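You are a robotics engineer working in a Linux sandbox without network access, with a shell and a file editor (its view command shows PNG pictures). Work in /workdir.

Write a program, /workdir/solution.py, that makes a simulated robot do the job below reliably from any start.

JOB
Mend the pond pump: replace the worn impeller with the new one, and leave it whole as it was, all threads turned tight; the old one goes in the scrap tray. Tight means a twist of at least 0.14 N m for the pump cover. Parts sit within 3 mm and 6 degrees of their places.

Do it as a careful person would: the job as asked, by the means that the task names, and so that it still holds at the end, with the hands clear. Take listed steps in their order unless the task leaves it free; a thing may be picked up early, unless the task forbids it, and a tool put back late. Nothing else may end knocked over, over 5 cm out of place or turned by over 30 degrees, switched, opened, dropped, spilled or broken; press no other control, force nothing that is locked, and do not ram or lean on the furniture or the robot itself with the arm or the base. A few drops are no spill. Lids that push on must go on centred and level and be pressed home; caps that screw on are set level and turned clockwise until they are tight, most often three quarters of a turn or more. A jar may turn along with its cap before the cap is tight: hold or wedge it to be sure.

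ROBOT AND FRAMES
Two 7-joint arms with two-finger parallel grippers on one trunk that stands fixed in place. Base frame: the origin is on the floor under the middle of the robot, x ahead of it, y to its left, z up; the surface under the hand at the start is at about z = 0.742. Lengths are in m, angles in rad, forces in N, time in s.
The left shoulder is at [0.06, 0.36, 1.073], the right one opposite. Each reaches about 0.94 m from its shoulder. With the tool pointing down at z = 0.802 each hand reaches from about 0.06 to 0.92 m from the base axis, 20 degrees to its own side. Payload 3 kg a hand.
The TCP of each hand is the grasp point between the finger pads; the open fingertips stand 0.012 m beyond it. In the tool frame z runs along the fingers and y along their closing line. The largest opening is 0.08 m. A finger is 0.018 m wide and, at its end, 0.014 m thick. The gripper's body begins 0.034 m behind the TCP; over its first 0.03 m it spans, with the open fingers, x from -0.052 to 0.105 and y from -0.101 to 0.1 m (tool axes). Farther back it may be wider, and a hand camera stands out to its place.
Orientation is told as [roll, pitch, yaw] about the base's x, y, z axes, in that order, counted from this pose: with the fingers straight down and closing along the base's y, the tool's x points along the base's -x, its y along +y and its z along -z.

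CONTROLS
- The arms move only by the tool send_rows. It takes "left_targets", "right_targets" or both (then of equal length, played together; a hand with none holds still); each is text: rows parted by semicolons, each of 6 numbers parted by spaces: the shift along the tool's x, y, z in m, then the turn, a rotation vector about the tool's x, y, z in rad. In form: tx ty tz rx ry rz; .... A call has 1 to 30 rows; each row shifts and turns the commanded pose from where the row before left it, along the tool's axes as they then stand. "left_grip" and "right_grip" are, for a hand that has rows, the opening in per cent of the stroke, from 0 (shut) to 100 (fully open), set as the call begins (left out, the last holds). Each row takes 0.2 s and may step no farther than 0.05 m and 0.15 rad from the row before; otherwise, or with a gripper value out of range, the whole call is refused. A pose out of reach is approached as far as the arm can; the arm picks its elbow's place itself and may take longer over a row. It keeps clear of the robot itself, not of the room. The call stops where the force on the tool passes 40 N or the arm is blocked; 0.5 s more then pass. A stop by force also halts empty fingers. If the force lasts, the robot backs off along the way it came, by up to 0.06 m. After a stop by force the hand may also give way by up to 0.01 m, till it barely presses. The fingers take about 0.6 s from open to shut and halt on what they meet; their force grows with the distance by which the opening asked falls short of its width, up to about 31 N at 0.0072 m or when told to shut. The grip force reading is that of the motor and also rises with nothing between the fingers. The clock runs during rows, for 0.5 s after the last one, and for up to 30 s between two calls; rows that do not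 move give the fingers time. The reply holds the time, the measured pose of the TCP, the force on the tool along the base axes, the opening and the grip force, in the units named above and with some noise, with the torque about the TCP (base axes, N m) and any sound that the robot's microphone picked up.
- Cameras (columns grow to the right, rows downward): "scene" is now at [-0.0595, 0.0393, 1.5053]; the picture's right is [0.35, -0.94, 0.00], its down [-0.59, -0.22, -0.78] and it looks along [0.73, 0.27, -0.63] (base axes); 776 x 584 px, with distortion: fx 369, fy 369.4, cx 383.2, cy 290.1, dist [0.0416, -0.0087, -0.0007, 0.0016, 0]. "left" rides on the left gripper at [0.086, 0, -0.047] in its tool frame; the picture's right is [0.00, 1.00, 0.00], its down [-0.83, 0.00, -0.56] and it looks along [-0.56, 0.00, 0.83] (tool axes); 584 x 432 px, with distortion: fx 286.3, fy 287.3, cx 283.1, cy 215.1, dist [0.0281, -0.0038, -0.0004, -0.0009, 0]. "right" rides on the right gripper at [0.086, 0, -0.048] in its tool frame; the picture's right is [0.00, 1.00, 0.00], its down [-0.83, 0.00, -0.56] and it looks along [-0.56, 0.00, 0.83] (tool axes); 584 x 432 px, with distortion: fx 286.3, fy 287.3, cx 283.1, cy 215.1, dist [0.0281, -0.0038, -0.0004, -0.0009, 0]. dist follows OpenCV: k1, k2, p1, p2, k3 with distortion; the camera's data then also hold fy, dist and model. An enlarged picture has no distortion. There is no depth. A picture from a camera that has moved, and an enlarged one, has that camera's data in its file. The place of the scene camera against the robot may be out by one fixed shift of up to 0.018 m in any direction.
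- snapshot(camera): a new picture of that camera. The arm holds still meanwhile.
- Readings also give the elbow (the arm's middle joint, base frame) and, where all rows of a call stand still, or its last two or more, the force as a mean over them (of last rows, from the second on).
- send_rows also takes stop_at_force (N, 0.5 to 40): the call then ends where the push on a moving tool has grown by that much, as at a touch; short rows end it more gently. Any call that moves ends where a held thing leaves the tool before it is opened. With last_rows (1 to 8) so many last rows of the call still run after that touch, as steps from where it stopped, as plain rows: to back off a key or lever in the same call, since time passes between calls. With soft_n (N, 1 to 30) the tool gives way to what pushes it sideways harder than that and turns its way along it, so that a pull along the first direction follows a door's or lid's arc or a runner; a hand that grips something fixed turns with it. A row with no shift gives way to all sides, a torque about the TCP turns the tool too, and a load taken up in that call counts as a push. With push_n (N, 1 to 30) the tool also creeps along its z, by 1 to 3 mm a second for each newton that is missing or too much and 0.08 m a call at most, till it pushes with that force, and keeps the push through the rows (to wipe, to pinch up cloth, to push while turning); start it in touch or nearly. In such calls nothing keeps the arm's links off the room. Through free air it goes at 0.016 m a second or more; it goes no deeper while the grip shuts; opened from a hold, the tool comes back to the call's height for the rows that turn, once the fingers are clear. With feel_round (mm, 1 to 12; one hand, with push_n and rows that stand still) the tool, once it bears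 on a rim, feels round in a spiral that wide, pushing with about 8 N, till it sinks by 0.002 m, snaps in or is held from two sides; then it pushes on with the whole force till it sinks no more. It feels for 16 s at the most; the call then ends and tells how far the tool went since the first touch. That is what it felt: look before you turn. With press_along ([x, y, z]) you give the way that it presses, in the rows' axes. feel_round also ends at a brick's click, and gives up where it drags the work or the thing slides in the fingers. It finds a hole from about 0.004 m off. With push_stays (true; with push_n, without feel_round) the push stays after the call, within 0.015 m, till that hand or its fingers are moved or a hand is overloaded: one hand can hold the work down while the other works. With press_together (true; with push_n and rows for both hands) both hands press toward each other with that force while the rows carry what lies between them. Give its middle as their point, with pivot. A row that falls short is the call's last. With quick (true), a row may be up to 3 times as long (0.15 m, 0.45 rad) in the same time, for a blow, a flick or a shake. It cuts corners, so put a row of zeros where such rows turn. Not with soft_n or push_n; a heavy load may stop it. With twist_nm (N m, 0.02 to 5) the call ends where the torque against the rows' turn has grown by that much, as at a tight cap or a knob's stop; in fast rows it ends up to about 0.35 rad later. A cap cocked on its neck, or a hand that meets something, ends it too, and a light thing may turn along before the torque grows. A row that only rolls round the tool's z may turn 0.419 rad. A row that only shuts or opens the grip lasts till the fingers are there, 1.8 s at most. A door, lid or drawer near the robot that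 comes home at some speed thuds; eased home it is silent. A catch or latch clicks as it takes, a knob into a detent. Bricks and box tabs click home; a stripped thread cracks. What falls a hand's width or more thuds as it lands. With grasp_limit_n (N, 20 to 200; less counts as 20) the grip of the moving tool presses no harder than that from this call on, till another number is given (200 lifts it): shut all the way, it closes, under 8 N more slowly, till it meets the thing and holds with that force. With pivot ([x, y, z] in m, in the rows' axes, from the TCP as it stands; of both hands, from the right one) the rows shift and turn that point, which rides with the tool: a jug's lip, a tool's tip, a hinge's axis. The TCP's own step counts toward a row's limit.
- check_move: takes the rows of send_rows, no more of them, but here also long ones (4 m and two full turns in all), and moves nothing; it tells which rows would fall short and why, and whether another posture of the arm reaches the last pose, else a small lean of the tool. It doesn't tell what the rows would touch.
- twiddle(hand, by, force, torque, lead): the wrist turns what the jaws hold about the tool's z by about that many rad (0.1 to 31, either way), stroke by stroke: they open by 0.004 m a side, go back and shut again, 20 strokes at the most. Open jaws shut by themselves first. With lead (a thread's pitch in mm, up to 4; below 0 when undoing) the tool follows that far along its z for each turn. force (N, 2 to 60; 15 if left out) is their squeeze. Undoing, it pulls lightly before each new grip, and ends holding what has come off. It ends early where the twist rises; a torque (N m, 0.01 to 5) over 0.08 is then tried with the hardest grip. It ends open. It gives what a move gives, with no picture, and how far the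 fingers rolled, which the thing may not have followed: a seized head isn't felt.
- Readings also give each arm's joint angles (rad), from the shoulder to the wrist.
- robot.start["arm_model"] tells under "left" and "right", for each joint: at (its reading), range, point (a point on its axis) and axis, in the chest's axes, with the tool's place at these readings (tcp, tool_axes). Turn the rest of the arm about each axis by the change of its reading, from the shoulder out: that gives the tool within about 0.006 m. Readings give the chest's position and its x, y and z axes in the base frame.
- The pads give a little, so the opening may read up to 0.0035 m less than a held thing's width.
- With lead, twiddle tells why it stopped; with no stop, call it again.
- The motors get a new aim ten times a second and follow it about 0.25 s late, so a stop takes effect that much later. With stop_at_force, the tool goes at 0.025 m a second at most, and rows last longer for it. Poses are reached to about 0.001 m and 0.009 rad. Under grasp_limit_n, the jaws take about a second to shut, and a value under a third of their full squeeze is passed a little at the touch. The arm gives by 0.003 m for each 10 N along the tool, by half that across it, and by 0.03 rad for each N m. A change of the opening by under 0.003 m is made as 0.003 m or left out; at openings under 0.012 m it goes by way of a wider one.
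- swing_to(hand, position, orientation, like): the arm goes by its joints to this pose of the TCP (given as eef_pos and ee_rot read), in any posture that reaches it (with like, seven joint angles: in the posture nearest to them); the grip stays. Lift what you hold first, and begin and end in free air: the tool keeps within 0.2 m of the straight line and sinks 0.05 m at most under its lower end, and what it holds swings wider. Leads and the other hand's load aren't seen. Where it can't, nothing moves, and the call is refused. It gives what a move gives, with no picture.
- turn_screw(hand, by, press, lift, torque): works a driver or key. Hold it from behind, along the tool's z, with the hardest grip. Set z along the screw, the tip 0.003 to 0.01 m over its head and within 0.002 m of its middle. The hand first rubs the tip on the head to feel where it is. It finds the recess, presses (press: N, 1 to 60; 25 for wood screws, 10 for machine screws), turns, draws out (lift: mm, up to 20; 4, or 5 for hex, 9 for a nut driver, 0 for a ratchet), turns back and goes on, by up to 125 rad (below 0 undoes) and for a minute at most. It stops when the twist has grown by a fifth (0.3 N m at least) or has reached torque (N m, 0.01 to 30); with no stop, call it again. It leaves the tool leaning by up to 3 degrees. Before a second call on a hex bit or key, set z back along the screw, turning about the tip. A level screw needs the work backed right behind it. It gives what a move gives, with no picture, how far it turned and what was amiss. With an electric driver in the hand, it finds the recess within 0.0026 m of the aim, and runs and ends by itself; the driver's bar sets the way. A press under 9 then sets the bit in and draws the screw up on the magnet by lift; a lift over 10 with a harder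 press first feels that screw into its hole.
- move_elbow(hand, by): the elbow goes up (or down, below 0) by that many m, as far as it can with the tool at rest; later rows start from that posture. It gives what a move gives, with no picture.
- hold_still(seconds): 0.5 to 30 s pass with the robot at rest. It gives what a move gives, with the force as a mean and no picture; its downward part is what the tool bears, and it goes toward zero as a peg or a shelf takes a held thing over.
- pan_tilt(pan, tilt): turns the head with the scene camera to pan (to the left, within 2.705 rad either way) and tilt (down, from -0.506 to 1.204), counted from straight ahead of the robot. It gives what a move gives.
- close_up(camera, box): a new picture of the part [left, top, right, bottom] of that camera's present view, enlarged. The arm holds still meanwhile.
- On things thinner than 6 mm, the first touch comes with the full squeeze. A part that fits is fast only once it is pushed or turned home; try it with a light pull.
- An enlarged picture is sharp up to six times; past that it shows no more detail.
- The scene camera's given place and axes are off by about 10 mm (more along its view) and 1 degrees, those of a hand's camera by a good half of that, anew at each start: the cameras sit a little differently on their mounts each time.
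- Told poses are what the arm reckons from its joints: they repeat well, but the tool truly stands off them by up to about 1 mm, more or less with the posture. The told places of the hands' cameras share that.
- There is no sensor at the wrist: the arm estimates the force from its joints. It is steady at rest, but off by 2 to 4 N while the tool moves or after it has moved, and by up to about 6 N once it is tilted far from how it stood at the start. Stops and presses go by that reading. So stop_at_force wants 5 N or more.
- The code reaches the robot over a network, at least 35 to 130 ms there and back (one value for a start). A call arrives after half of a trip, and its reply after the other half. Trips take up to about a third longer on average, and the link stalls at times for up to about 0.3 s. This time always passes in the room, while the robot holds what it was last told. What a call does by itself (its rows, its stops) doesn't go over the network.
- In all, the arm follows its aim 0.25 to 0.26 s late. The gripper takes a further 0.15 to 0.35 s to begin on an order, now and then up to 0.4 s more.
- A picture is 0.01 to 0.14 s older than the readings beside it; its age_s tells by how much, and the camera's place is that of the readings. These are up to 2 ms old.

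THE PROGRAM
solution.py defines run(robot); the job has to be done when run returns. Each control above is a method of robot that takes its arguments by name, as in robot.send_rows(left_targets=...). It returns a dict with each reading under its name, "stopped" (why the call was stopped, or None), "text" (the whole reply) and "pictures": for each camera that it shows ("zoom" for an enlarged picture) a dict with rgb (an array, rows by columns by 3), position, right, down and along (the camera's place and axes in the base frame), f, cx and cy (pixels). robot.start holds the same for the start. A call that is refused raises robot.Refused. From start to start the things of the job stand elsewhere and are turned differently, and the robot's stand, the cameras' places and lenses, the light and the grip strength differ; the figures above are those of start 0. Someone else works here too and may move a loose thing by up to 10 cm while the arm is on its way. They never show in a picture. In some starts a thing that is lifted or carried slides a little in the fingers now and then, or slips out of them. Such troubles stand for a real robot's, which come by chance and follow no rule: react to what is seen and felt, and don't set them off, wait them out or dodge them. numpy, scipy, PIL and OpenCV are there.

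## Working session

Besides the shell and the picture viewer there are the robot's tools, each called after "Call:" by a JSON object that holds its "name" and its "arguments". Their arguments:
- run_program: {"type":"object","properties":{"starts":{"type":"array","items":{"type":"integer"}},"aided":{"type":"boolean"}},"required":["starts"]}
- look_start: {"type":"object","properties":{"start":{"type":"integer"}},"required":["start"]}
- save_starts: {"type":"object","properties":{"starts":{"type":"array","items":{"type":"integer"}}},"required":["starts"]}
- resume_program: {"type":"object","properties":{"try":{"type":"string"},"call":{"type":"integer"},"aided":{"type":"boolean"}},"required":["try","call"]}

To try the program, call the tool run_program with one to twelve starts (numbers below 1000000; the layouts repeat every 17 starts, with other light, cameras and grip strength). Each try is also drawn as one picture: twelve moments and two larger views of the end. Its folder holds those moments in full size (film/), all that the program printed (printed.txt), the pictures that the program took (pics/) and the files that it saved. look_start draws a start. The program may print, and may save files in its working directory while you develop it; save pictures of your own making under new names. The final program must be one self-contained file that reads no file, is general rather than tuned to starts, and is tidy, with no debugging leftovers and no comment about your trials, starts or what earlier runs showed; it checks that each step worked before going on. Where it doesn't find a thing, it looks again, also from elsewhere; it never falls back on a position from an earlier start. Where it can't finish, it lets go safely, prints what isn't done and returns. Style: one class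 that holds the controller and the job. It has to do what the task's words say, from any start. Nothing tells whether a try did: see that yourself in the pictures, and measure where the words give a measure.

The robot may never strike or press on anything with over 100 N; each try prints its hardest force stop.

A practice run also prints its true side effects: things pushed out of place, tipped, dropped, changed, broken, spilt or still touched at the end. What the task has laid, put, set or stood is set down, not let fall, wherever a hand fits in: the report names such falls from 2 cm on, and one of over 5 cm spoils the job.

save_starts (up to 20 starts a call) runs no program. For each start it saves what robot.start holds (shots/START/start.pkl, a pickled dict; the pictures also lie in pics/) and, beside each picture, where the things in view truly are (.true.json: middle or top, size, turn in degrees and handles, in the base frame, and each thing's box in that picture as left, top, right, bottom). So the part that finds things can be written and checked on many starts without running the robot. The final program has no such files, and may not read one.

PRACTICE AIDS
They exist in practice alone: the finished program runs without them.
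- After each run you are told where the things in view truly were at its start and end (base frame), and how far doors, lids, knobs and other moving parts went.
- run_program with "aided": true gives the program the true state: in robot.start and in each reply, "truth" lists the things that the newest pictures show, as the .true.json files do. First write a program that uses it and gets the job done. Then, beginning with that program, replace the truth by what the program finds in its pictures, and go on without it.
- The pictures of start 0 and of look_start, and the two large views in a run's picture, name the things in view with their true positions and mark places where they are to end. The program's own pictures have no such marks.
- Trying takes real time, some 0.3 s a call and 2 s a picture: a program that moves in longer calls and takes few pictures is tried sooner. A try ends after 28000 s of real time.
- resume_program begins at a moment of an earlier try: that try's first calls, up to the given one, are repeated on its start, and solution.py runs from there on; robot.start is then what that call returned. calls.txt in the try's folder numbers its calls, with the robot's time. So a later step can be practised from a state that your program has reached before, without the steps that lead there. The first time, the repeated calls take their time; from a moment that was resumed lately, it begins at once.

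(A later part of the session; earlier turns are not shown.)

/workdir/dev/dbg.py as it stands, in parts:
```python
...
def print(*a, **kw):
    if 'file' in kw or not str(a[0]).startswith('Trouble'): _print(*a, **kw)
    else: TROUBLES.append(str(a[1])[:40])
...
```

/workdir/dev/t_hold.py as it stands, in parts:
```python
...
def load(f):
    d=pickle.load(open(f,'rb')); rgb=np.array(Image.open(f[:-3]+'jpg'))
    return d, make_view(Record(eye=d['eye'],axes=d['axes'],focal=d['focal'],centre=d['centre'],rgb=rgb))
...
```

```bash
cd /workdir; sed -n 1,350p dev/part2.py
```

```text
class PumpRepair:
    """The controller and the job. One hand works at a time; the other waits at the side.

    Each step looks at how things stand, does the next thing toward its goal and returns whether the goal is reached.
    What goes wrong raises RuntimeError; the hand then gets clear and the step starts again from a new look.
    """

    def __init__(self, robot):
        self.robot, self.state = robot, dict(robot.start)
        chest = np.array(self.state['chest position'])
        self.shoulders = {'left': chest + [0.06, 0.36, 0], 'right': chest + [0.06, -0.36, 0]}
        self.hand = self.main = 'right'
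        self.lenses = {}
        for hand in self.shoulders:
            lens, (tcp, tool) = lens_of(robot.start['pictures'][hand]), self.frame(hand)
            self.lenses[hand] = altered(lens, eye=(lens.eye - tcp) @ tool, axes=tool.T @ lens.axes)
        self.mount_errors = {camera: np.zeros(6) for camera in ('scene', *self.shoulders)}
        self.pans = [0.0, 0.45, -0.45]
        self.table, self.pump = 0.742, None
        self.bare = self.leaflet = np.zeros(GROUND.shape[:2], bool)
        self.wood = self.tray = np.zeros(GROUND.shape[:2])
        self.places, self.fastened, self.vain_poses = {}, set(), []
        self.held, self.snapped = None, False

    # Moving

    def call(self, control, **arguments):
        reply = getattr(self.robot, control)(**arguments)
        self.state.update(reply)
        self.snapped |= bool(re.search(r'heard:.*snap', reply['text']))
        if self.held and 'left the tool' in (reply['stopped'] or ''):
            self.lose()
        return reply

    def frame(self, hand=None):
        hand = hand or self.hand
        turn = Rotation.from_euler('xyz', self.state[hand + '_ee_rot']).as_matrix()
        return np.array(self.state[hand + '_eef_pos']), turn @ attitude(0, 0)

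    def heading(self, point, hand=None):
        way = point[:2] - self.shoulders[hand or self.hand][:2]
        return np.arctan2(way[1], way[0])

    def easy_yaw(self, point, hand=None):
        """The yaw nearest to straight ahead that suits the arm at this point."""
        heading = self.heading(point, hand)
        return np.clip(0, heading - 0.9, heading + 0.9)

    def middle_yaw(self, point, hand):
        """The yaw at which the wrist is in the middle of its range."""
        return self.heading(point, hand) + INWARD[hand] * np.pi / 4

    def pose(self):
        tcp, tool = self.frame()
        wrist = -INWARD[self.hand] * self.state[self.hand + '_joint angles'][6]
        yaw = nearest_turn(np.arctan2(-tool[0, 1], tool[1, 1]), self.heading(tcp) + wrist)
        return np.r_[tcp, yaw, np.arctan2(tool[2, 0], -tool[2, 2])]

    def gap(self):
        return self.state[self.hand + '_finger_gap']

    def rows_through(self, poses):
        (tcp, tool), rows = self.frame(), []
        for pose in poses:
            turned = attitude(*pose[3:])
            rows.append(np.r_[(pose[:3] - tcp) @ tool, Rotation.from_matrix(tool.T @ turned).as_rotvec()])
            tcp, tool = pose[:3], turned
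        return rows

    def send(self, rows, control='send_rows', **options):
        targets = '; '.join(' '.join(f'{value:.6f}' for value in row) for row in rows)
        return self.call(control, **{self.hand + '_targets': targets}, **options)

    def move(self, *path, step=0.035, **options):
        """Goes through these poses in straight lines; returns whether a touch ended it."""
        poses = subdivided([self.pose(), *path], step, 0.12)
        for first in range(0, len(poses), 28):
            batch = poses[first:first + 28]
            stopped = self.send(self.rows_through(batch) + [STILL] * 2, **options)['stopped']
            if stopped and 'as much as was asked' in stopped:
                return True
            if stopped:
                raise RuntimeError(stopped)
            miss = self.pose() - batch[-1]
            if np.linalg.norm(miss[:3]) > 0.01 or np.linalg.norm(miss[3:]) > 0.1:
                raise RuntimeError('the arm fell short')
        return False

    def settle(self, pose, step=0.01):
        """Goes to the pose exactly, with nothing in the way."""
        for _ in range(3):
            if self.move(pose, step=step, stop_at_force=10):
                raise RuntimeError('the hand met something on its way')
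            if np.linalg.norm(self.pose()[:3] - pose[:3]) < 0.5 * MM:
                return

    def travel(self, goal):
        """Goes to the pose, or as little over it as is clear. A held part stays low, where a slip does least harm."""
        start = self.pose()
        path = np.array([start, *subdivided([start, np.r_[goal[:2], start[2], goal[3:]]], 0.02, 0.1)])
        heights = self.clear_heights(path)
        if not self.held:
            heights = np.maximum(heights, np.linspace(start[2], goal[2], len(path)))
        heights[[0, -1]] = np.maximum(heights[[0, -1]], [start[2], goal[2]])
        steps = np.arange(len(path))
        path[:, 2] = (heights - 0.03 * np.maximum(np.abs(steps - steps[:, None]) - 1, 0)).max(axis=1)
        if path[0, 2] > start[2] + 0.004:
            self.move(path[0], step=0.012 if self.held else 0.025)
        self.move(*path[1:], np.r_[goal[:2], heights[-1], goal[3:]], step=0.04)

    def set_fingers(self, opening, squeeze=200):
        options = {self.hand + '_grip': 100 * opening / STROKE, 'grasp_limit_n': squeeze}
        start = self.pose()
        for _ in range(3):
            if not self.send([STILL] * 4, **options)['stopped']:
                return
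            self.move(start, step=0.004, stop_at_force=10)
        raise RuntimeError('the fingers are blocked')

    def is_contorted(self):
        """Whether the elbow has strayed to one side of the arm, or the shoulder has turned round."""
        elbow = self.state[self.hand + '_elbow'] - self.shoulders[self.hand]
        sideways = direction(self.heading(self.pose()) + np.pi / 2, np.pi / 2)
        return abs(elbow @ sideways) > 0.15 or abs(self.state[self.hand + '_joint angles'][0]) > 1.5

    def step_aside(self):
        """Takes the arm out of the head's view and the other arm's way, in an easy posture."""
        rest = self.shoulders[self.hand] * [1, 1.15, 1] + [0.36, 0, 0.047]
        if np.linalg.norm(self.pose()[:3] - rest) > 0.02:
            self.travel(np.r_[rest, 0, 0])
        if self.is_contorted():
            self.call('swing_to', hand=self.hand, position=rest.tolist(), orientation=[0, 0, 0], like=EASY_POSTURE)

    def use(self, hand):
        if hand != self.hand:
            self.step_aside()
            self.hand = hand

    def strain(self, pose, hand):
        """How awkward a pose is for this arm: 0 when easy, infinite when out of its reach."""
        along = attitude(*pose[3:])[:, 2]
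        flange = pose[:3] - 0.207 * along - self.shoulders[hand]
        stretch = np.linalg.norm(flange - 0.088 * unit(flange - (flange @ along) * along))
        twist = abs(pose[3] - self.middle_yaw(pose, hand))
        if stretch > 0.716 or twist > 2.8:
            return np.inf
        return 3 * max(0, 0.38 - stretch) + 5 * max(0, stretch - 0.69) + max(0, twist - 2.3)

    def can_reach(self, pose):
        above = pose + RISE * max(0.06, self.pose()[2] - pose[2] - 0.15)
        return 'every row is in reach' in self.send(
            self.rows_through(subdivided([self.pose(), above, pose], 0.15, 0.5)), 'check_move')

    # What stands on the table

    def relief(self, margin, without=None):
        """The height of things over the table, widened by a margin; the held part is left out."""
        relief = np.float32(np.max([self.wood, 0.27 * self.leaflet, 0.004 * (self.tray > 0),
                                    0.031 * ((self.tray > 0) & (self.tray < 0.016))], axis=0))
        if self.pump is not None:
            x, y, _ = np.moveaxis(GROUND - self.pump, -1, 0)
            for near, far, right, left, height in PUMP_BLOCKS:
                relief = np.maximum(relief, np.float32(height * ((near < x) & (x < far) & (right < y) & (y < left))))
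        for part in (CAGE, RING, COVER, WORN, SPARE):
            place = self.places.get(part.name)
            if place and part is not without:
                for radius, low, high in part.solids:
                    ends = place.middle + np.outer([low, high], place.axis)
                    top = ends[:, 2].max() + radius * np.sin(tilt_of(place.axis)) - self.table
                    covered = np.any([apart(GROUND, end) < radius for end in (*ends, ends.mean(axis=0))], axis=0)
                    relief = np.maximum(relief, np.float32(top * covered))
        return cv2.dilate(relief, disc(margin))

    def overlaps(self, pose, points, relief):
        """How far each of these points of the tool would be under the relief."""
        points = pose[:3] + points @ attitude(*pose[3:]).T
        return self.table + on_chart(relief, points) - points[:, 2]

    def clear_heights(self, poses):
        """The least height for each pose at which the hand and what it holds pass over everything."""
        relief, points = np.maximum(self.relief(0.025), 0.03) + 0.015, hand_points(self.gap())
        if self.held:
            points = np.vstack([points, part_points(self.held.part, self.held.middle, self.held.axis)])
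        return np.array([pose[2] + self.overlaps(pose, points, relief).max() for pose in poses])

    def seat(self, part):
        return Record(middle=self.pump + (self.table + part.seat + part.height / 2) * UP, axis=UP)

    def is_on_pump(self, place):
        return apart(place.middle, self.pump) < 0.05 and place.middle[2] > self.table + 0.06

    def is_on_seat(self, part, place):
        """Whether the part sits where it belongs, though it may not be quite home."""
        offset = place.middle - self.seat(part).middle
        return np.hypot(*offset[:2]) < 0.0025 and abs(offset[2]) < 0.005 and tilt_of(place.axis) < np.radians(4.5)

    def free_spots(self, hands):
        """Places on the bare table for these hands, the roomiest and nearest first."""
        room = np.minimum(room_in(self.bare & (self.relief(0) == 0)), 0.11)
        spots = GROUND[::6, ::6].reshape(-1, 3)
        merit = on_chart(room, spots) - 0.1 * apart(spots, self.pump)
        for hand in hands:
            merit -= np.maximum(np.abs(apart(spots, self.shoulders[hand]) - 0.6) - 0.12, 0)
        spots = spots[np.argsort(-merit)[:40]]
        return spots[on_chart(room, spots) > 0.045] + self.table * UP

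    def tray_spots(self, hand):
        """Places on the tray's floor that this hand reaches, from its middle outward."""
        spots = GROUND[self.tray > 0.04] + (self.table + 0.004) * UP
        spots = spots[apart(spots, self.shoulders[hand]) < 0.785]
        return spots[np.argsort(apart(spots, GROUND[self.tray > 0].mean(axis=0)))] if len(spots) else spots

    # Seeing

    def see(self, point, radius, camera=None, lowest_row=10000):
        """An enlarged picture of what lies round the point."""
        camera = camera or self.hand
        lens = self.lenses[camera]
        tcp, tool = (np.zeros(3), np.eye(3)) if camera == 'scene' else self.frame()
        error = self.mount_errors[camera]
        aimed = remounted(altered(lens, eye=tcp + tool @ lens.eye, axes=tool @ lens.axes), tool, error)
        size = np.array([lens.rgb.shape[1], min(lens.rgb.shape[0], lowest_row)])
        half = np.minimum(lens.focal * radius / np.linalg.norm(point - aimed.eye) * np.array([4 / 3, 1]), size / 2)
        middle = np.clip(project(aimed, point), half, size - half)
        box = [int(edge) for edge in (*(middle - half), *(middle + half))]
        picture = self.call('close_up', camera=camera, box=box)['pictures']['zoom']
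        return make_view(remounted(lens_of(picture), tool, error))

    def within_reach(self, point):
        """The place nearest to the point, at its height, that the hand reaches pointing down."""
        shoulder = self.shoulders[self.hand]
        reach = 0.088 + np.sqrt(0.704 ** 2 - (point[2] + 0.207 - shoulder[2]) ** 2)
        return np.r_[shoulder[:2] + (point - shoulder)[:2] * min(1, reach / apart(point, shoulder)), point[2]]

    def look(self, point, height, radius, side=0):
        """A slanting view of the point from a hand so high over it: from the front, or from one side (1 or -1)."""
        def awkwardness(hand):
            return max(0, abs(apart(point, self.shoulders[hand]) - 0.6) - 0.18) + 0.03 * (hand != self.hand)

        self.use(self.main if apart(point, self.pump) < 0.06 else min(self.shoulders, key=awkwardness))
        if self.is_contorted():
            self.step_aside()
        if self.gap() < 0.06:
            self.set_fingers(STROKE)
        yaw = self.heading(point) + 1.4 * side if side else self.easy_yaw(point)
        tcp = point + height * UP + (0.064 - 0.466 * height) * direction(yaw, np.pi / 2)
        tcp[2] = max(tcp[2], *self.clear_heights([np.r_[self.within_reach(tcp), yaw, 0]]))
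        self.travel(np.r_[self.within_reach(tcp), yaw, 0])
        view = self.see(point, radius, lowest_row=290)
        inside = np.ones(view.light.shape, bool)
        seen = morphed(footprint(view, inside, self.table, 0.03), cv2.MORPH_ERODE, 0.012) & (apart(GROUND, point) < 0.2)
        self.wood = np.where(seen & ~self.tray.astype(bool), chart_wood(view, self.table), self.wood)
        return view

    def survey(self):
        """A view of the whole table from the head, with the arms out of the way."""
        self.step_aside()
        view = self.see(self.pump + self.table * UP, 0.45, 'scene')
        self.wood, self.tray = chart_wood(view, self.table), chart_tray(view, self.table, self.pump)
        return view

    def locate(self, part):
        """Finds where and how the part lies."""
        for guess in self.guesses(part):
            place = self.inspect(part, guess)
            if place:
                self.places[part.name] = place
                return place
        raise RuntimeError(f'the {part.name} is nowhere to be seen')

    def guesses(self, part):
        """Where to look closely: where the part was, and at what is like it in wider views."""
        last = self.places.get(part.name)
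        if last:
            yield self.seat(part) if apart(last.middle, self.pump) < 0.07 else last
            del self.places[part.name]
        for view, around, half in self.wide_views(last):
            fits = [fit for fit in search(view, part, around, half, resting_axes(part.rests))
                    if not on_chart(self.leaflet, fit.middle)
                    and min(apart(fit.middle, shoulder) for shoulder in self.shoulders.values()) < 0.9]
            count, least = (5, 0.35) if half > 0.3 else (2, 0.42)
            yield from (fit for fit in fits[:count] if fit.score > least)

    def wide_views(self, last):
        """Views, each with the square of table that it shows: round the last place, from the head, round the pump."""
        middle = self.pump + self.table * UP
        for side in (0, 1, -1) if last else ():
            around = np.r_[last.middle[:2], self.table]
            yield self.look(around, 0.3, 0.3, side), around, 0.22
        yield self.survey(), middle, 0.5
        for x, y, side in ((0.03, 0.15, -1), (0, 0.45, 0), (-0.2, 0, 0), (0.03, -0.15, 1), (0, -0.45, 0)):
            around = middle + [x, y, 0]
            yield self.look(around, 0.3, 0.3, side), around, 0.22

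    def inspect(self, part, guess):
        """The part's pose, if a close look finds it at or near the guess."""
        aim = guess.middle
        if not self.is_on_pump(guess):
            aim = np.r_[aim[:2], min(aim[2], self.table + 0.04)]
        views = [self.look(aim, 0.11, 0.075)]
        place = refine(views, part, guess.middle, guess.axis, np.eye(3) * 2 * MM, np.eye(3) * 0.03, (8, 5, 3, 2))
        if place.score < 0.58 or (self.is_on_pump(place) and not self.is_on_seat(part, place)):
            fits = ranked([place, *self.nearby_fits(views[0], part, aim)])[:4]
            if fits[0].score < 0.3:
                return None
            side = 1 if (fits[0].middle - self.pump)[1] < 0 else -1
            views.append(self.look(fits[0].middle, 0.11, 0.075, side))
            fits = [refine(views, part, fit.middle, fit.axis, np.eye(3) * 8 * MM, np.eye(3) * 0.15, (12, 8, 5, 3, 2))
                    for fit in fits]
            place = ranked(fits)[0]
        if place.score < 0.42 or place.middle[2] - depth(part, place.axis) < self.table - 0.005:
            return None
        if part is CAGE:
            place.axis = cage_axis(views, place.middle, place.axis)
        if part is RING and place.axis[2] < 0:
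            place.axis = -place.axis
        return place

    def nearby_fits(self, view, part, point):
        """Fits of the part round a point, resting on the table, on the pump's board or askew on the pump."""
        levels, tilts, distance = [0.0], part.rests, apart(point, self.pump)
        if distance < 0.05 and point[2] > self.table + 0.06:
            levels, tilts = np.arange(part.seat, 0.135, 0.012), np.r_[tilts, 0.25, 0.55]
        elif distance < 0.16:
            levels = [0.0, 0.016, 0.03]
        return [fit for level in levels for fit in
                search(view, part, np.r_[point[:2], self.table + level], 0.045, resting_axes(tilts), keep=4)]

    # Holding

    def held_place(self):
        tcp, tool = self.frame()
        return Record(middle=tcp + tool @ self.held.middle, axis=tool @ self.held.axis)

    def pose_for_held(self, point, yaw, pitch):
        """The hand's pose that puts the lowest point of the held part on this level, and its middle over the point."""
        tool = attitude(yaw, pitch)
        return np.r_[point + depth(self.held.part, tool @ self.held.axis) * UP - tool @ self.held.middle, yaw, pitch]

    def lose(self):
        name = self.held.part.name
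        self.places[name], self.held = self.held_place(), None
        raise RuntimeError(f'the {name} slipped from the fingers')

    def check_hold(self):
        """Makes sure that the part is still between the fingers, and measures how it lies there."""
        hold, place, (tcp, tool) = self.held, self.held_place(), self.frame()
        if self.gap() < 0.5 * hold.width:
            self.lose()
        if is_by_ends(hold):
```

```bash
cd /workdir; sed -n 351,700p dev/part2.py
```

```text
            return
        squash = min(1.0, (self.gap() + 0.5 * MM) / hold.width) if hold.part.soft else 1.0
        view = self.see(place.middle, 0.055)
        fit = fit_between_fingers(view, hold.part, tool[:, 1], place.middle, place.axis, squash)
        if (fit.score if hold.part.soft else fit.edges) > 0.35:
            hold.middle, hold.axis = (fit.middle - tcp) @ tool * [1, 0, 1], unit(fit.axis @ tool * [1, 0, 1])
        elif hold.part.soft:
            self.lose()

    def choose_grasp(self, part, place, hands):
        """The clearest grasp, by preference of one of these hands, from which the part can be stood upright."""
        if self.is_on_seat(part, place):
            self.use(self.main)
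            radius, height = part.grips[0]
            upright = Record(middle=np.r_[self.pump[:2], place.middle[2]], axis=UP)
            return grasp_on(part, upright, self.easy_yaw(self.pump), 0, 2 * radius, height)
        tight, roomy, options = self.relief(0.004, part), self.relief(0.016, part), []
        ends = [place, altered(place, axis=-place.axis)] if part is RING else [place]
        for grasp in (grasp for end in ends for grasp in grasps_on(part, end)):
            points, setting = hand_points(grasp.opening), setting_pitch(grasp)
            clash, brush = (max(0, self.overlaps(grasp.pose, points, relief).max()) for relief in (tight, roomy))
            risk = 1.2 * (clash > 0) + 60 * clash + 10 * brush + sum(alike(grasp.pose, v) for v in self.vain_poses)
            cost = risk + (setting.rest > 0) + setting.miss + 0.2 * abs(grasp.pose[4]) + 0.6 * (not is_ready(grasp))
            for hand in self.shoulders if clash < 0.035 else []:
                pose = grasp.pose.copy()
                pose[3] = nearest_turn(pose[3], self.middle_yaw(pose, hand))
                effort = (self.strain(pose, hand) + 0.05 * abs(pose[3] - self.easy_yaw(pose, hand))
                          + 0.5 * (hand not in hands) + 0.02 * (hand != self.hand))
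                options.append((cost + effort, hand, altered(grasp, pose=pose)))
        for cost, hand, grasp in sorted(options, key=lambda option: option[0])[:25]:
            if cost < np.inf:
                self.use(hand)
                if self.can_reach(grasp.pose):
                    return grasp
        raise RuntimeError(f'no hand can get at the {part.name}')

    def close_on(self, grasp):
        part = grasp.part
        self.set_fingers(grasp.width - 0.0032 if part.soft else 0, part.squeeze)
        if not -0.007 < self.gap() - grasp.width < 0.004:
            raise RuntimeError(f'the fingers did not close on the {part.name} as they should')

    def reach_for(self, grasp, place):
        """Brings the open fingers round the part, after a last look that it is still there."""
        part = grasp.part
        self.travel(grasp.pose + 0.055 * RISE)
        self.set_fingers(grasp.opening)
        if not self.is_on_seat(part, place):
            fit = refine([self.see(place.middle, 0.06)], part, place.middle, place.axis,
                         np.diag([2, 2, 0.5]) * MM, np.eye(3) * 0.02, (8, 5, 3, 2))
            if fit.edges < 0.35:
                raise RuntimeError(f'the {part.name} is no longer where it was')
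            grasp.pose[:2] += (fit.middle - place.middle)[:2]
        self.settle(grasp.pose)

    def pick(self, part, place, hands):
        """Takes the part up; returns whether one of these hands now holds it ready for use, and else parks it."""
        grasp, seated = self.choose_grasp(part, place, hands), self.is_on_seat(part, place)
        self.vain_poses.append(grasp.pose.copy())
        self.reach_for(grasp, place)
        self.close_on(grasp)
        self.fastened.discard(part.name)
        if seated and part is COVER:
            self.unscrew()
        self.held = grasp
        del self.places[part.name]
        if seated:
            self.move(self.pose() + 0.016 * RISE, step=0.002)
        self.travel(self.pose())
        self.check_hold()
        self.vain_poses.clear()
        if self.hand in hands and is_ready(grasp):
            return True
        self.park(hands)
        return False

    def park(self, hands=()):
        self.set_down(self.free_spots({self.hand, *hands}))

    def settings(self, spots):
        """Clear poses in reach for setting the held part down. Leaning or lying, it goes down sideways to the arm."""
        relief, points, pitch = self.relief(0.012), hand_points(self.held.opening), setting_pitch(self.held).pitch
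        for spot in spots:
            if any(apart(spot, vain) < 0.07 for vain in self.vain_poses):
                continue
            yaws = [self.heading(spot) + 1.5 * side * INWARD[self.hand] for side in (1, -1)]
            if is_ready(self.held) or is_by_ends(self.held):
                yaws.insert(0, self.easy_yaw(spot))
            for yaw in yaws:
                pose = self.pose_for_held(spot, yaw, pitch)
                if self.strain(pose, self.hand) < np.inf and self.overlaps(pose, points, relief).max() < 0:
                    yield spot, pose

    def choose_setting(self, spots):
        for spot, pose in islice(self.settings(spots), 30):
            if self.can_reach(pose):
                return spot, pose
        raise RuntimeError(f'there is no place to set the {self.held.part.name} down')

    def set_down(self, spots, tint=None):
        """Sets the held part on the first of these spots that suits; the ground there must show the tint, if given."""
        part = self.held.part
        spot, pose = self.choose_setting(spots)
        self.travel(pose)
        if is_ready(self.held):
            self.check_hold()
        setting = setting_pitch(self.held)
        pose = self.pose_for_held(spot, pose[3], setting.pitch)
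        if tint:
            view = self.see(spot, 0.06)
            if pixels(view.tints[tint], project(view, spot + grid(0.024, 0.004))).mean() < 0.45:
                raise RuntimeError('the tray is not under the hand')
        self.vain_poses.append(pose)
        self.settle(pose + 0.012 * RISE)
        self.move(pose - (0.001 if part.soft else 0.005) * RISE, step=0.003, stop_at_force=6)
        if self.pose()[2] > pose[2] + 0.006:
            raise RuntimeError(f'the {part.name} came down on something')
        self.vain_poses.clear()
        axis = self.held_place().axis
        axis = direction(np.arctan2(axis[1], axis[0]), setting.rest)
        self.release(Record(middle=spot + depth(part, axis) * UP, axis=axis))

    def release(self, place):
        hold, self.held = self.held, None
        self.places[hold.part.name] = place
        self.set_fingers(hold.opening, hold.part.squeeze)
        self.travel(self.pose())

    # The pump's joints

    def unscrew(self):
        for _ in range(3):
            if 'come off' in self.call('twiddle', hand=self.hand, by=-14, force=30, lead=-2.0)['text']:
                return
        raise RuntimeError('the pump cover does not come off')

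    def insert(self):
        """Lowers the held part onto its seat and lets go of it."""
        part = self.held.part
        foot, yaw = self.pump + (self.table + part.seat) * UP, self.easy_yaw(self.pump)
        self.travel(self.pose_for_held(foot, yaw, 0))
        self.check_hold()
        if not is_ready(self.held):
            raise RuntimeError(f'the {part.name} has swung round in the fingers')
        pitch = np.arctan2(self.held.axis[0], -self.held.axis[2])
        home = self.pose_for_held(foot, yaw, pitch if abs(pitch) > 0.04 else 0)
        self.settle(np.r_[home[:2], self.pose()[2] - 0.005, home[3:]])
        deepest = home - (0.001 if part.soft else 0.005) * RISE
        self.move(deepest, step=0.004, stop_at_force=12)
        if part is SPARE and self.pose()[2] > home[2] + 0.02:
            self.send([STILL] * 5, push_n=8, feel_round=5, press_along=[*(-UP @ self.frame()[1])])
            self.move(np.r_[self.pose()[:2], deepest[2:]], step=0.004, stop_at_force=12)
        if self.pose()[2] > home[2] + 0.008:
            raise RuntimeError(f'the {part.name} does not go onto its seat')
        self.release(self.seat(part))

    def tighten(self):
        for _ in range(3):
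            reply = self.call('twiddle', hand=self.hand, by=14, force=20, lead=2.0, torque=0.3)
            if 'the torque asked for' in reply['text']:
                return
        raise RuntimeError('the pump cover does not get tight')

    def press_home(self):
        """Presses the gripped cage down until it snaps, and eases off."""
        self.send([STILL] * 10, push_n=29)
        if not self.snapped:
            self.move(self.pose() - 0.003 * RISE, step=0.001, stop_at_force=6)
        for _ in range(8):
            push = self.state[self.hand + '_ft_force'][2]
            if push < 5:
                break
            self.send([[0, 0, -0.0003 * push, 0, 0, 0]] + [STILL] * 2)
        if not self.snapped:
            raise RuntimeError('the strainer cage has not snapped home')

    def fasten(self, part, place):
        grasp = self.choose_grasp(part, place, [self.main])
        self.reach_for(grasp, place)
        if part is COVER:
            self.tighten()
        else:
            self.close_on(grasp)
            self.press_home()
        self.set_fingers(grasp.opening)
        self.fastened.add(part.name)
        self.travel(self.pose())

    # The steps

    def get_bearings(self):
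        """Finds the pump, feels how high it stands, measures the cameras against it and charts the table."""
        for hand in self.shoulders:
            self.use(hand)
            self.step_aside()
        self.call('pan_tilt', pan=self.pans[0], tilt=0.8)
        self.pans = np.roll(self.pans, -1).tolist()
        self.mount_errors = {camera: np.zeros(6) for camera in self.mount_errors}
        self.lenses['scene'] = lens_of(self.call('snapshot', camera='scene')['pictures']['scene'])
        view = self.see(np.array([0.7, 0, self.table]), 0.45, 'scene')
        fits = find_pump(view, self.table)
        if not fits:
            raise RuntimeError('the pump is not in view')
        ray = fits[0].middle - view.eye
        self.pump = (view.eye + ray * (self.table + CAGE.seat + CAGE.height / 2 - view.eye[2]) / ray[2]) * [1, 1, 0]
        self.main = min(self.shoulders, key=lambda hand: apart(self.pump, self.shoulders[hand]))
        self.use(self.main)
        self.touch_pump()
        for hand in sorted(self.shoulders, key=lambda hand: hand == self.main):
            self.use(hand)
            cage = self.calibrate()
        self.pump = cage * [1, 1, 0]
        self.mount_errors['scene'][:3] = cage - (view.eye + ray * (cage[2] - view.eye[2]) / ray[2])
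        self.places = {part.name: self.seat(part) for part in (CAGE, RING, COVER, WORN)}
        self.bare, self.leaflet = chart_table(self.survey(), self.table, self.pump)
        return True

    def touch_pump(self):
        """Finds the cage with the hand's camera and its top with the fingertips, which gives the table's height."""
        yaw = self.easy_yaw(self.pump)
        self.travel(np.r_[self.within_reach(self.pump + (self.table + PUMP_HEIGHT + 0.1) * UP), yaw, 0])
        self.set_fingers(STROKE)
        middle = self.seat(CAGE).middle
        fit = find_cage(self.see(middle, 0.09), middle, 0.03)
        if fit.score < 0.5:
            raise RuntimeError('the pump is not under the hand')
        self.pump, top = fit.middle * [1, 1, 0], fit.middle[2] + CAGE.height / 2 + FINGERTIP
        self.set_fingers(0)
        self.move(np.r_[self.within_reach(self.pump + (top + 0.03) * UP), yaw, 0])
        if not self.move(self.pose() - 0.06 * RISE, step=0.0025, stop_at_force=6):
            raise RuntimeError('the fingers did not meet the pump')
        self.table = self.pose()[2] - FINGERTIP - PUMP_HEIGHT
        self.move(self.pose() + 0.05 * RISE)

    def calibrate(self):
        """Measures how the working hand's camera sits on its mount; returns the cage's middle."""
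        middle, heading, views, tools = self.seat(CAGE).middle, self.heading(self.pump), [], []
        self.set_fingers(STROKE)
        for turn, height in ((0, 0.13), (-1.6, 0.11), (-1.6, 0.055), (0, 0.055), (1.6, 0.055), (1.6, 0.11)):
            self.travel(np.r_[self.within_reach(middle + height * UP), heading + turn, 0])
            views.append(self.see(middle, 0.075))
            tools.append(self.frame()[1])
        mount = solve_mount(views, tools, middle)
        if mount.score < 0.5 or mount.scatter > 0.0015:
            raise RuntimeError('the pictures of the pump do not agree')
        self.mount_errors[self.hand] = mount.error
        self.travel(np.r_[self.pose()[:3], heading, 0])
        return mount.middle

    def take_off(self, part):
        """The part is to stand upright on the table, clear of the pump."""
        place = self.locate(part)
        if apart(place.middle, self.pump) > 0.11 and place.axis[2] > 0.95 and not on_chart(self.tray, place.middle):
            return True
        if self.pick(part, place, [self.main]):
            self.park()
        return False

    def scrap(self):
        self.survey()
        place = self.locate(WORN)
        if on_chart(self.tray, place.middle) > 0.016 and place.middle[2] < self.table + 0.036:
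            return True
        hands = [hand for hand in self.shoulders if len(self.tray_spots(hand))]
        if not hands:
            raise RuntimeError('the scrap tray is not in sight and reach')
        if self.pick(WORN, place, hands if self.main not in hands else [self.main]):
            self.set_down(self.tray_spots(self.hand)[::4], 'red')
        return False

    def put_on(self, part):
        place = self.locate(part)
        if self.is_on_seat(part, place):
            if part in (COVER, CAGE) and part.name not in self.fastened:
                self.fasten(part, place)
                return False
            if place.middle[2] - self.seat(part).middle[2] < part.slack:
                return True
        if self.pick(part, place, [self.main]):
            self.snapped = False
            self.insert()
        return False

    # The job

    def get_clear(self):
        """Lets things come to rest, parks what is held and lifts the open hand."""
        self.call('hold_still', seconds=2)
        if self.held:
            self.travel(self.pose())
            self.check_hold()
            self.park()
        self.set_fingers(min(STROKE, self.gap() + 0.016))
        self.travel(self.pose())
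        return True

    def persist(self, step):
        """Repeats a step until it reaches its goal; returns whether it did."""
        troubles, clear = 0, True
        for _ in range(24):
            try:
                clear = clear or self.get_clear()
                if step():
                    return True
            except (RuntimeError, ValueError, self.robot.Refused) as trouble:
                print('Trouble:', trouble)
                troubles, clear = troubles + 1, False
                if troubles > 8:
                    break
        return False

    def leave(self):
        """Takes the hand away. A part that could not be parked is lowered until it touches, and left there."""
        if self.held:
            self.move(self.pose() - (self.pose()[2] - self.table) * RISE, step=0.004, stop_at_force=6)
            self.release(self.held_place())
        self.step_aside()
        return True

    def work(self):
        steps = {'find the pump': self.get_bearings,
                 'find the new impeller': lambda: self.locate(SPARE),
                 'take off the strainer cage': lambda: self.take_off(CAGE),
                 'take off the filter ring': lambda: self.take_off(RING),
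                 'unscrew the pump cover': lambda: self.take_off(COVER),
                 'put the worn impeller in the scrap tray': self.scrap,
                 'fit the new impeller': lambda: self.put_on(SPARE),
                 'screw the pump cover tight': lambda: self.put_on(COVER),
                 'fit the filter ring': lambda: self.put_on(RING),
                 'press the strainer cage home': lambda: self.put_on(CAGE)}
        undone = list(steps)
        while undone and self.persist(steps[undone[0]]):
            undone.pop(0)
        self.persist(self.get_clear)
        if not self.persist(self.leave):
            undone.append('get the hands clear')
        print('Not done: ' + ', '.join(undone) if undone else 'The pump is mended.')


def run(robot):
    PumpRepair(robot).work()
```

```bash
cd /workdir; cat dev/dbg.py; cat dev/build.sh dev/show.sh; ls runs | tail -12
```

```text
# ---- development only ----
import time, pickle, traceback
from PIL import Image
np.set_printoptions(precision=4, suppress=True, linewidth=200)
LOG = open('dbg.txt', 'w')
def log(*a): print(*a, file=LOG, flush=True)
_names = {'strainer cage', 'filter ring', 'pump cover', 'worn impeller', 'new impeller'}
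def fmt(v):
    if isinstance(v, Record):
        if hasattr(v, 'name'): return v.name
        if hasattr(v, 'pose'): return 'grasp(%s w%.0f m%s a%s)' % (v.pose, v.width * 1e3, np.round(v.middle * 1e3, 1), np.round(v.axis, 2))
        if hasattr(v, 'middle'): return '(%s tilt %.1f hd %.0f sc %.2f)' % (v.middle, np.degrees(tilt_of(v.axis)), np.degrees(np.arctan2(v.axis[1], v.axis[0])), getattr(v, 'score', 0))
        return 'view'
    if isinstance(v, np.ndarray) and v.size > 8: return 'arr%s' % (v.shape,)
    if isinstance(v, tuple): return ' '.join(fmt(x) for x in v)
    return str(v)
class Debug(PumpRepair):
    def __init__(self, robot):
        self.truth = {}; self.npic = 0; self.ncall = 0; self.level = 0; self.drops = None
        super().__init__(robot)
    def call(self, control, **kw):
        self.ncall += 1
        if self.ncall > 1100 or sum('nowhere' in t for t in TROUBLES) > 2: raise SystemExit('too many calls')
        try:
            return super().call(control, **kw)
        finally:
            st = self.state; h = self.hand
            for t in st.get('truth') or []:
                if 'centre' in t: self.truth[t['name']] = t
            extra = [l for l in st['text'].split('\n') if not l.startswith(('left_', 'right_', 'chest', 'head', 't:', 'every row')) and 'allow a turn' not in l and 'stops so far' not in l]
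            if control in ('twiddle', 'check_move', 'send_rows') and extra or control == 'swing_to' or 'push_n' in kw:
                log('  ' * self.level + '#%d t%.0f' % (self.ncall, st['t']), control, {k: v for k, v in kw.items() if 'targets' not in k}, self.pose(), 'F', st[h + '_ft_force'], 'gap', self.gap(), ' | '.join(extra).replace('the force on the tool changed by as much as was asked; the commanded pose now lies on the row', 'TOUCH')[:260 if 'as much' not in st['text'] else 50], [l for l in extra if 'heard' in l] or '')
    def see(self, point, radius, camera=None, **kw):
        v = super().see(point, radius, camera, **kw)
        Image.fromarray(v.rgb).save('v%03d.jpg' % self.npic, quality=93)
        pickle.dump(dict(eye=v.eye, axes=v.axes, focal=v.focal, centre=v.centre, frame=self.frame(), gap=self.gap(), truth=dict(self.truth), held=self.held and {k: x for k, x in vars(self.held).items() if k != 'part'}), open('v%03d.pkl' % self.npic, 'wb'))
        log('  ' * self.level + 'v%03d #%d' % (self.npic, self.ncall), camera or self.hand); self.npic += 1
        return v
    def move(self, *path, **kw):
        if self.held and DROPS and len(path) > 3:
            if self.drops is None: self.rng = np.random.default_rng(int(abs(self.robot.start['pictures']['scene']['f']) * 1e4) + SEED); self.drops = 0
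            if self.drops < DROPS and self.rng.random() < PDROP:
                self.drops += 1; k = self.rng.integers(0, len(path) - 2)
                if k: super().move(*path[:k], **kw)
                log('### DROP', self.held.part.name, self.pose())
                self.send(self.rows_through(subdivided([self.pose(), *path[k:k + 5]], 0.04, 0.12)[:20]), **{self.hand + '_grip': 100})
                self.lose()
        return super().move(*path, **kw)
DROPS, PDROP, SEED = 0, 0.35, 0
def traced(name):
    inner = getattr(PumpRepair, name)
    def outer(self, *a, **kw):
        quiet = name in ('inspect', 'choose_grasp', 'choose_setting', 'check_hold', 'calibrate', 'touch_pump', 'close_on')
        if not quiet: log('  ' * self.level + '> %s #%d t%.0f' % (name, self.ncall, self.state['t']), fmt(a))
        self.level += 1
        try:
            r = inner(self, *a, **kw)
        except Exception as e:
            if not getattr(e, 'seen', 0):
                e.seen = 1; log('  ' * self.level + '!! %s #%d:' % (name, self.ncall), repr(e)[:300], self.hand, self.pose(), 'gap', self.gap(), 'q', self.state[self.hand + '_joint angles'])
                if not isinstance(e, RuntimeError): log(traceback.format_exc())
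            raise
        finally: self.level -= 1
        pad = '  ' * self.level + '< ' + name
        if name == 'inspect':
            t = self.truth.get(a[0].name)
            log(pad, fmt(a), '->', fmt(r), ('TRUE err %s tilt %s' % (np.round((r.middle - t['centre']) * 1e3, 1), t['tilt'])) if t and r else ('TRUE %s tilt %s' % (t['centre'], t['tilt']) if t else ''))
        elif name == 'check_hold':
            t = self.truth.get(self.held.part.name)
            log(pad, 'm', np.round(self.held.middle * 1e3, 1), 'a', np.round(self.held.axis, 3), 'sc %.2f' % LAST[0], 'gap', self.gap(), ('TRUE err %s tilt %s' % (np.round((self.held_place().middle - t['centre']) * 1e3, 1), t['tilt'])) if t else '')
        elif name == 'calibrate': log(pad, self.hand, r, self.mount_errors[self.hand])
        elif name == 'touch_pump': log(pad, self.pump, 'table %.4f' % self.table)
        elif name == 'close_on': log(pad, self.gap(), self.state[self.hand + '_grip_force'])
        elif name == 'choose_grasp': log(pad, self.hand, fmt(r), 'clash %.1f' % (1e3 * self.overlaps(r.pose, hand_points(r.opening), self.relief(0.004, a[0])).max()))
        elif quiet: log(pad, self.hand, fmt(r))
        return r
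    setattr(Debug, name, outer)
for _n in 'get_bearings touch_pump calibrate inspect choose_grasp choose_setting check_hold close_on reach_for pick set_down release insert fasten take_off scrap put_on get_clear locate leave'.split(): traced(_n)
_sm = solve_mount
def solve_mount(*a):
    r = _sm(*a); log('    mount score %.2f scatter %.2f' % (r.score, r.scatter * 1e3)); return r
LAST = [0]
_fbf = fit_between_fingers
def fit_between_fingers(*a):
    r = _fbf(*a); LAST[0] = r.edges; return r
_print = print
def print(*a, **kw):
    if 'file' in kw or not str(a[0]).startswith('Trouble'): _print(*a, **kw)
    else: TROUBLES.append(str(a[1])[:40])
TROUBLES = []
def run(robot):
    d = Debug(robot); t0 = time.process_time()
    d.work(); _print(len(TROUBLES), 'troubles', sorted(set(TROUBLES))[:4]); log('END t%.0f calls %d pics %d cpu %.0f' % (d.state['t'], d.ncall, d.npic, time.process_time() - t0))
#!/bin/bash
cd /workdir/dev; cat part1.py part2.py > final.py; cat final.py "$@" > /workdir/solution.py; python -m py_compile /workdir/solution.py && wc -l final.py
#!/bin/bash
# show.sh RUN FROM_PATTERN NLINES
grep -v "^ *> \(locate\|release\|reach_for\|set_down\|pick\)" /workdir/runs/$1/dbg.txt | sed 's/^ *//; s/  */ /g' | awk '/^v[0-9]+ /{printf "%s ",$1; next}{print}' | awk -v p="$2" 'f||$0~p{f=1;print}' | head -${3:-40} | cut -c1-${4:-210}
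025_start54
026_start36
027_start36
028_start49
029_start36
029_start41
029_start50
029_start51
029_start52
029_start56
029_start57
029_start59
```

```bash
cd /workdir; grep -n "87\|force" runs/029_start52/dbg.txt | head -10 | cut -c1-250; n=$(grep -n "v067" runs/029_start52/dbg.txt | head -1 | cut -d: -f1); sed -n "$((n-30)),$((n+40))p" runs/029_start52/dbg.txt | sed 's/^ *//; s/  */ /g' | cut -c1-230
```

```text
4:    #12 t23 send_rows {'stop_at_force': 6} [ 0.775  -0.1002  0.8911  0.      0.001 ] F [-0.4, -0.2, 1.1] gap 0.0 stopped in row 12 (right hand): TOUCH's line, as f 
36:    #66 t149 send_rows {} [ 0.7707 -0.1004  0.8737 -0.005   0.    ] F [0.2, -0.2, -2.8] gap 0.0558 heard: pop ['heard: pop']
43:    #76 t163 send_rows {'stop_at_force': 6} [ 0.5766 -0.1077  0.7762  0.002   0.    ] F [-0.2, -1.0, 0.4] gap 0.056 stopped in row 7 (right hand): TOUCH's line, as fa 
61:    < choose_setting right [0.504  0.012  0.7421] [0.5046 0.012  0.7625 0.     0.0087]
78:    #117 t263 twiddle {'hand': 'right', 'by': -14, 'force': 30, 'lead': -2.0} [ 0.7696 -0.1001  0.8506  4.0282 -0.002 ] F [0.2, 0.2, -1.1] gap 0.0471 fingers rolled: -10.297 | strokes: 4 | stopped: it has come off its thread and is still held 
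82:    < choose_setting right [0.504  0.012  0.7421] [ 0.5045  0.012   0.7617  0.     -0.0087]
85:    #127 t283 send_rows {'stop_at_force': 6} [ 0.5041  0.0113  0.7616  0.002  -0.024 ] F [-1.1, 0.5, -0.9] gap 0.0469 stopped in row 6 (right hand): TOUCH's line, as fa 
103:    < choose_setting right [0.664  0.14   0.7461] [0.6633 0.14   0.7967 0.     0.0087]
107:    #156 t333 send_rows {'stop_at_force': 6} [ 0.664   0.1405  0.797  -0.      0.007 ] F [-1.0, -0.5, 0.3] gap 0.0302 stopped in row 7 (right hand): TOUCH's line, as fa 
117:    < inspect new impeller ([ 0.8165 -0.2408  0.7684] tilt 0.3 hd 138 sc 0.88) -> ([ 0.8167 -0.241   0.7687] tilt 0.4 hd 147 sc 0.95) TRUE err [ 0.7  0.  -0.3] tilt 0
> put_on #290 t582 pump cover
> locate #290 t582 pump cover
v061 #292 right
< inspect pump cover ([0.505 0.0113 0.7647] tilt 0.2 hd 15 sc 0.86) -> ([0.5049 0.0112 0.7648] tilt 0.2 hd -26 sc 0.85) TRUE err [ 0.9 -0.8 -0.2] tilt 0
> pick #292 t587 pump cover ([0.5049 0.0112 0.7648] tilt 0.2 hd -26 sc 0.85) ['right']
< choose_grasp right grasp([ 0.5048 0.0112 0.7603 -0.2618 0. ] w47 m[-0. -0. -4.5] a[-0. -0. -1.]) clash -6.2
> reach_for #293 t587 grasp([ 0.5048 0.0112 0.7603 -0.2618 0. ] w47 m[-0. -0. -4.5] a[-0. -0. -1.]) ([0.5049 0.0112 0.7648] tilt 0.2 hd -26 sc 0.85)
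v062 #296 right
< close_on 0.0467 39.0
v063 #302 right
< check_hold m [ 0.1 0. -5.3] a [ 0.018 0. -1. ] sc 0.86 gap 0.0467 TRUE err [0.4 0.3 0.4] tilt 0
> insert #302 t600 
v064 #304 right
< check_hold m [ 0.4 0. -5.4] a [-0.001 0. -1. ] sc 0.78 gap 0.0466 TRUE err [0.4 0.3 0.5] tilt 0
#307 t610 send_rows {'stop_at_force': 12} [ 0.7708 -0.0997 0.8446 -0.002 0.002 ] F [-1.1, -1.2, 2.3] gap 0.0463 stopped in row 11 (right hand): TOUCH's line, as f 
> release #307 t610 ([ 0.7706 -0.1 0.8466] tilt 0.0 hd 0 sc 0.00)
> put_on #310 t614 pump cover
> locate #310 t614 pump cover
v065 #313 right
< inspect pump cover ([ 0.7706 -0.1 0.8466] tilt 0.0 hd 0 sc 0.00) -> ([ 0.771 -0.0998 0.8488] tilt 0.1 hd 64 sc 0.88) TRUE err [ 1. 0.2 -1.2] tilt 0
> fasten #313 t618 pump cover ([ 0.771 -0.0998 0.8488] tilt 0.1 hd 64 sc 0.88)
< choose_grasp right grasp([ 0.7706 -0.1 0.8443 0. 0. ] w47 m[ 0. 0. -4.5] a[ 0. 0. -1.]) clash -9.2
> reach_for #313 t618 grasp([ 0.7706 -0.1 0.8443 0. 0. ] w47 m[ 0. 0. -4.5] a[ 0. 0. -1.]) ([ 0.771 -0.0998 0.8488] tilt 0.1 hd 64 sc 0.88)
#319 t679 twiddle {'hand': 'right', 'by': 14, 'force': 20, 'lead': 2.0, 'torque': 0.3} [ 0.7694 -0.1 0.8421 0.815 -0.014 ] F [-1.1, -1.4, 0.9] gap 0.0705 fingers rolled: 9.268 | strokes: 6 | stopped: the twist at the wrist rose to
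> put_on #322 t683 pump cover
> locate #322 t683 pump cover
v066 #325 right
< inspect pump cover ([ 0.7706 -0.1 0.8466] tilt 0.0 hd 0 sc 0.00) -> ([ 0.7709 -0.1002 0.8456] tilt 0.1 hd 73 sc 0.88) TRUE err [ 0.9 -0.2 -1.4] tilt 0
> put_on #325 t688 filter ring
> locate #325 t688 filter ring
v067 #327 right
< inspect filter ring ([ 0.6294 -0.0394 0.7533] tilt 0.9 hd 118 sc 0.89) -> ([ 0.6295 -0.0393 0.7529] tilt 0.4 hd 167 sc 0.96) TRUE err [ 0.5 -0.3 -1.1] tilt 0
> pick #327 t691 filter ring ([ 0.6295 -0.0393 0.7529] tilt 0.4 hd 167 sc 0.96) ['right']
< choose_grasp right grasp([ 0.6292 -0.038 0.7577 1.8326 0.2618] w46 m[ 0. -0. 5.] a[ 0.26 0.01 -0.97]) clash -0.5
> reach_for #328 t691 grasp([ 0.6292 -0.038 0.7577 1.8326 0.2618] w46 m[ 0. -0. 5.] a[ 0.26 0.01 -0.97]) ([ 0.6295 -0.0393 0.7529] tilt 0.4 hd 167 sc 0.96)
v068 #331 right
#332 t701 send_rows {'stop_at_force': 10} [ 0.6307 -0.0367 0.766 1.8336 0.2491] F [0.5, -0.9, -2.4] gap 0.0675 stopped in row 8 (right hand): the force on the tool passed its limit at 87 N (the readings are from after the stop); t
!! reach_for #332: RuntimeError('stopped in row 8 (right hand): the force on the tool passed its limit at 87 N (the readings are from after the stop); the commanded pose is now the measured one') right [ 0.6307 -0.0367 0.766 1.833
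> get_clear #332 t701 
> put_on #336 t708 filter ring
> locate #336 t708 filter ring
v069 #338 right
< inspect filter ring ([ 0.6295 -0.0393 0.7529] tilt 0.4 hd 167 sc 0.96) -> ([ 0.6293 -0.0394 0.7538] tilt 0.6 hd 167 sc 0.96) TRUE err [ 0.3 -0.4 -0.2] tilt 0
> pick #338 t713 filter ring ([ 0.6293 -0.0394 0.7538] tilt 0.6 hd 167 sc 0.96) ['right']
< choose_grasp right grasp([ 0.6293 -0.0394 0.7588 3.4034 0. ] w46 m[0. 0. 5.] a[-0.01 -0.01 -1. ]) clash -4.7
> reach_for #339 t713 grasp([ 0.6293 -0.0394 0.7588 3.4034 0. ] w46 m[0. 0. 5.] a[-0.01 -0.01 -1. ]) ([ 0.6293 -0.0394 0.7538] tilt 0.6 hd 167 sc 0.96)
v070 #343 right
< close_on 0.0442 5.0
v071 #350 right
< check_hold m [0.3 0. 5.5] a [ 0.01 0. -1. ] sc 0.55 gap 0.0443 TRUE err [1.7 0.4 0.4] tilt 0
> insert #350 t736 
v072 #353 right
< check_hold m [-1.1 -0. 6.3] a [ 0.009 0. -1. ] sc 0.65 gap 0.0442 TRUE err [-0.4 -0.1 0.7] tilt 0
> release #355 t749 ([ 0.7706 -0.1 0.8621] tilt 0.0 hd 0 sc 0.00)
> put_on #358 t754 filter ring
> locate #358 t754 filter ring
v073 #361 right
< inspect filter ring ([ 0.7706 -0.1 0.8621] tilt 0.0 hd 0 sc 0.00) -> ([ 0.7709 -0.1005 0.8621] tilt 0.2 hd -76 sc 0.94) TRUE err [-0.1 0.5 0.1] tilt 0
> put_on #361 t757 strainer cage
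> locate #361 t757 strainer cage
v074 #363 right
< inspect strainer cage ([ 0.5759 -0.1083 0.7704] tilt 1.3 hd 175 sc 0.77) -> None TRUE [0.522, -0.03, 0.77] tilt 0
v075 #366 right
v076 #368 right
< inspect strainer cage ([ 0.5235 -0.0303 0.7685] tilt 1.3 hd 66 sc 0.93) -> ([ 0.5232 -0.03 0.7692] tilt 0.2 hd 74 sc 0.88) TRUE err [ 1.2 -0. -0.8] tilt 0
> pick #368 t767 strainer cage ([ 0.5232 -0.03 0.7692] tilt 0.2 hd 74 sc 0.88) ['right']
< choose_grasp right grasp([ 0.5232 -0.03 0.7762 0. 0. ] w56 m[ 0. -0. 7.] a[-0. 0. -1.]) clash -22.1
> reach_for #369 t767 grasp([ 0.5232 -0.03 0.7762 0. 0. ] w56 m[ 0. -0. 7.] a[-0. 0. -1.]) ([ 0.5232 -0.03 0.7692] tilt 0.2 hd 74 sc 0.88)
v077 #372 right
< close_on 0.0559 39.1
v078 #378 right
```

```bash
cd /workdir/runs/029_start52; python - <<'E'
import pickle
last=None
for i in range(20,80):
    try: d=pickle.load(open('v%03d.pkl'%i,'rb'))
    except Exception as e: continue
    t=d['truth'].get('strainer cage')
    s=(t['centre'],t['tilt']) if t else None
    if s!=last: print(i,s, d['frame'][0].round(3)); last=s
E
ls; cat printed.txt | tail -5; grep -n "^ *33[0-4]" calls.txt | cut -c1-400
```

```text
20 ([0.575, -0.108, 0.815], 0) [ 0.576 -0.108  0.822]
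21 ([0.576, -0.108, 0.77], 0) [ 0.589 -0.107  0.88 ]
68 ([0.524, -0.029, 0.77], 0) [ 0.629 -0.038  0.823]
69 ([0.522, -0.03, 0.77], 0) [ 0.642 -0.04   0.863]
78 ([0.523, -0.03, 0.816], 0) [ 0.523 -0.03   0.822]
79 ([0.769, -0.1, 0.917], 1) [ 0.77  -0.1    0.924]
calls.txt
dbg.txt
film
film.png
pics
printed.txt
solution.py
v000.jpg
v000.pkl
v001.jpg
v001.pkl
v002.jpg
v002.pkl
v003.jpg
v003.pkl
v004.jpg
v004.pkl
v005.jpg
v005.pkl
v006.jpg
v006.pkl
v007.jpg
v007.pkl
v008.jpg
v008.pkl
v009.jpg
v009.pkl
v010.jpg
v010.pkl
v011.jpg
v011.pkl
v012.jpg
v012.pkl
v013.jpg
v013.pkl
v014.jpg
v014.pkl
v015.jpg
v015.pkl
v016.jpg
v016.pkl
v017.jpg
v017.pkl
v018.jpg
v018.pkl
v019.jpg
v019.pkl
v020.jpg
v020.pkl
v021.jpg
v021.pkl
v022.jpg
v022.pkl
v023.jpg
v023.pkl
v024.jpg
v024.pkl
v025.jpg
v025.pkl
v026.jpg
v026.pkl
v027.jpg
v027.pkl
v028.jpg
v028.pkl
v029.jpg
v029.pkl
v030.jpg
v030.pkl
v031.jpg
v031.pkl
v032.jpg
v032.pkl
v033.jpg
v033.pkl
v034.jpg
v034.pkl
v035.jpg
v035.pkl
v036.jpg
v036.pkl
v037.jpg
v037.pkl
v038.jpg
v038.pkl
v039.jpg
v039.pkl
v040.jpg
v040.pkl
v041.jpg
v041.pkl
v042.jpg
v042.pkl
v043.jpg
v043.pkl
v044.jpg
v044.pkl
v045.jpg
v045.pkl
v046.jpg
v046.pkl
v047.jpg
v047.pkl
v048.jpg
v048.pkl
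v049.jpg
v049.pkl
v050.jpg
v050.pkl
v051.jpg
v051.pkl
v052.jpg
v052.pkl
v053.jpg
v053.pkl
v054.jpg
v054.pkl
v055.jpg
v055.pkl
v056.jpg
v056.pkl
v057.jpg
v057.pkl
v058.jpg
v058.pkl
v059.jpg
v059.pkl
v060.jpg
v060.pkl
v061.jpg
v061.pkl
v062.jpg
v062.pkl
v063.jpg
v063.pkl
v064.jpg
v064.pkl
v065.jpg
v065.pkl
v066.jpg
v066.pkl
v067.jpg
v067.pkl
v068.jpg
v068.pkl
v069.jpg
v069.pkl
v070.jpg
v070.pkl
v071.jpg
v071.pkl
v072.jpg
v072.pkl
v073.jpg
v073.pkl
v074.jpg
v074.pkl
v075.jpg
v075.pkl
v076.jpg
v076.pkl
v077.jpg
v077.pkl
v078.jpg
v078.pkl
v079.jpg
v079.pkl
v080.jpg
v080.pkl
v081.jpg
v081.pkl
The pump is mended.
5 troubles ['stopped in row 8 (right hand): the force', 'the filter ring slipped from the fingers', 'the new impeller slipped from the finger']
330:330 697.6 s send_rows
331:331 697.6 s close_up
332:332 701.0 s send_rows
333:333 703.5 s hold_still
334:334 705.3 s send_rows
```

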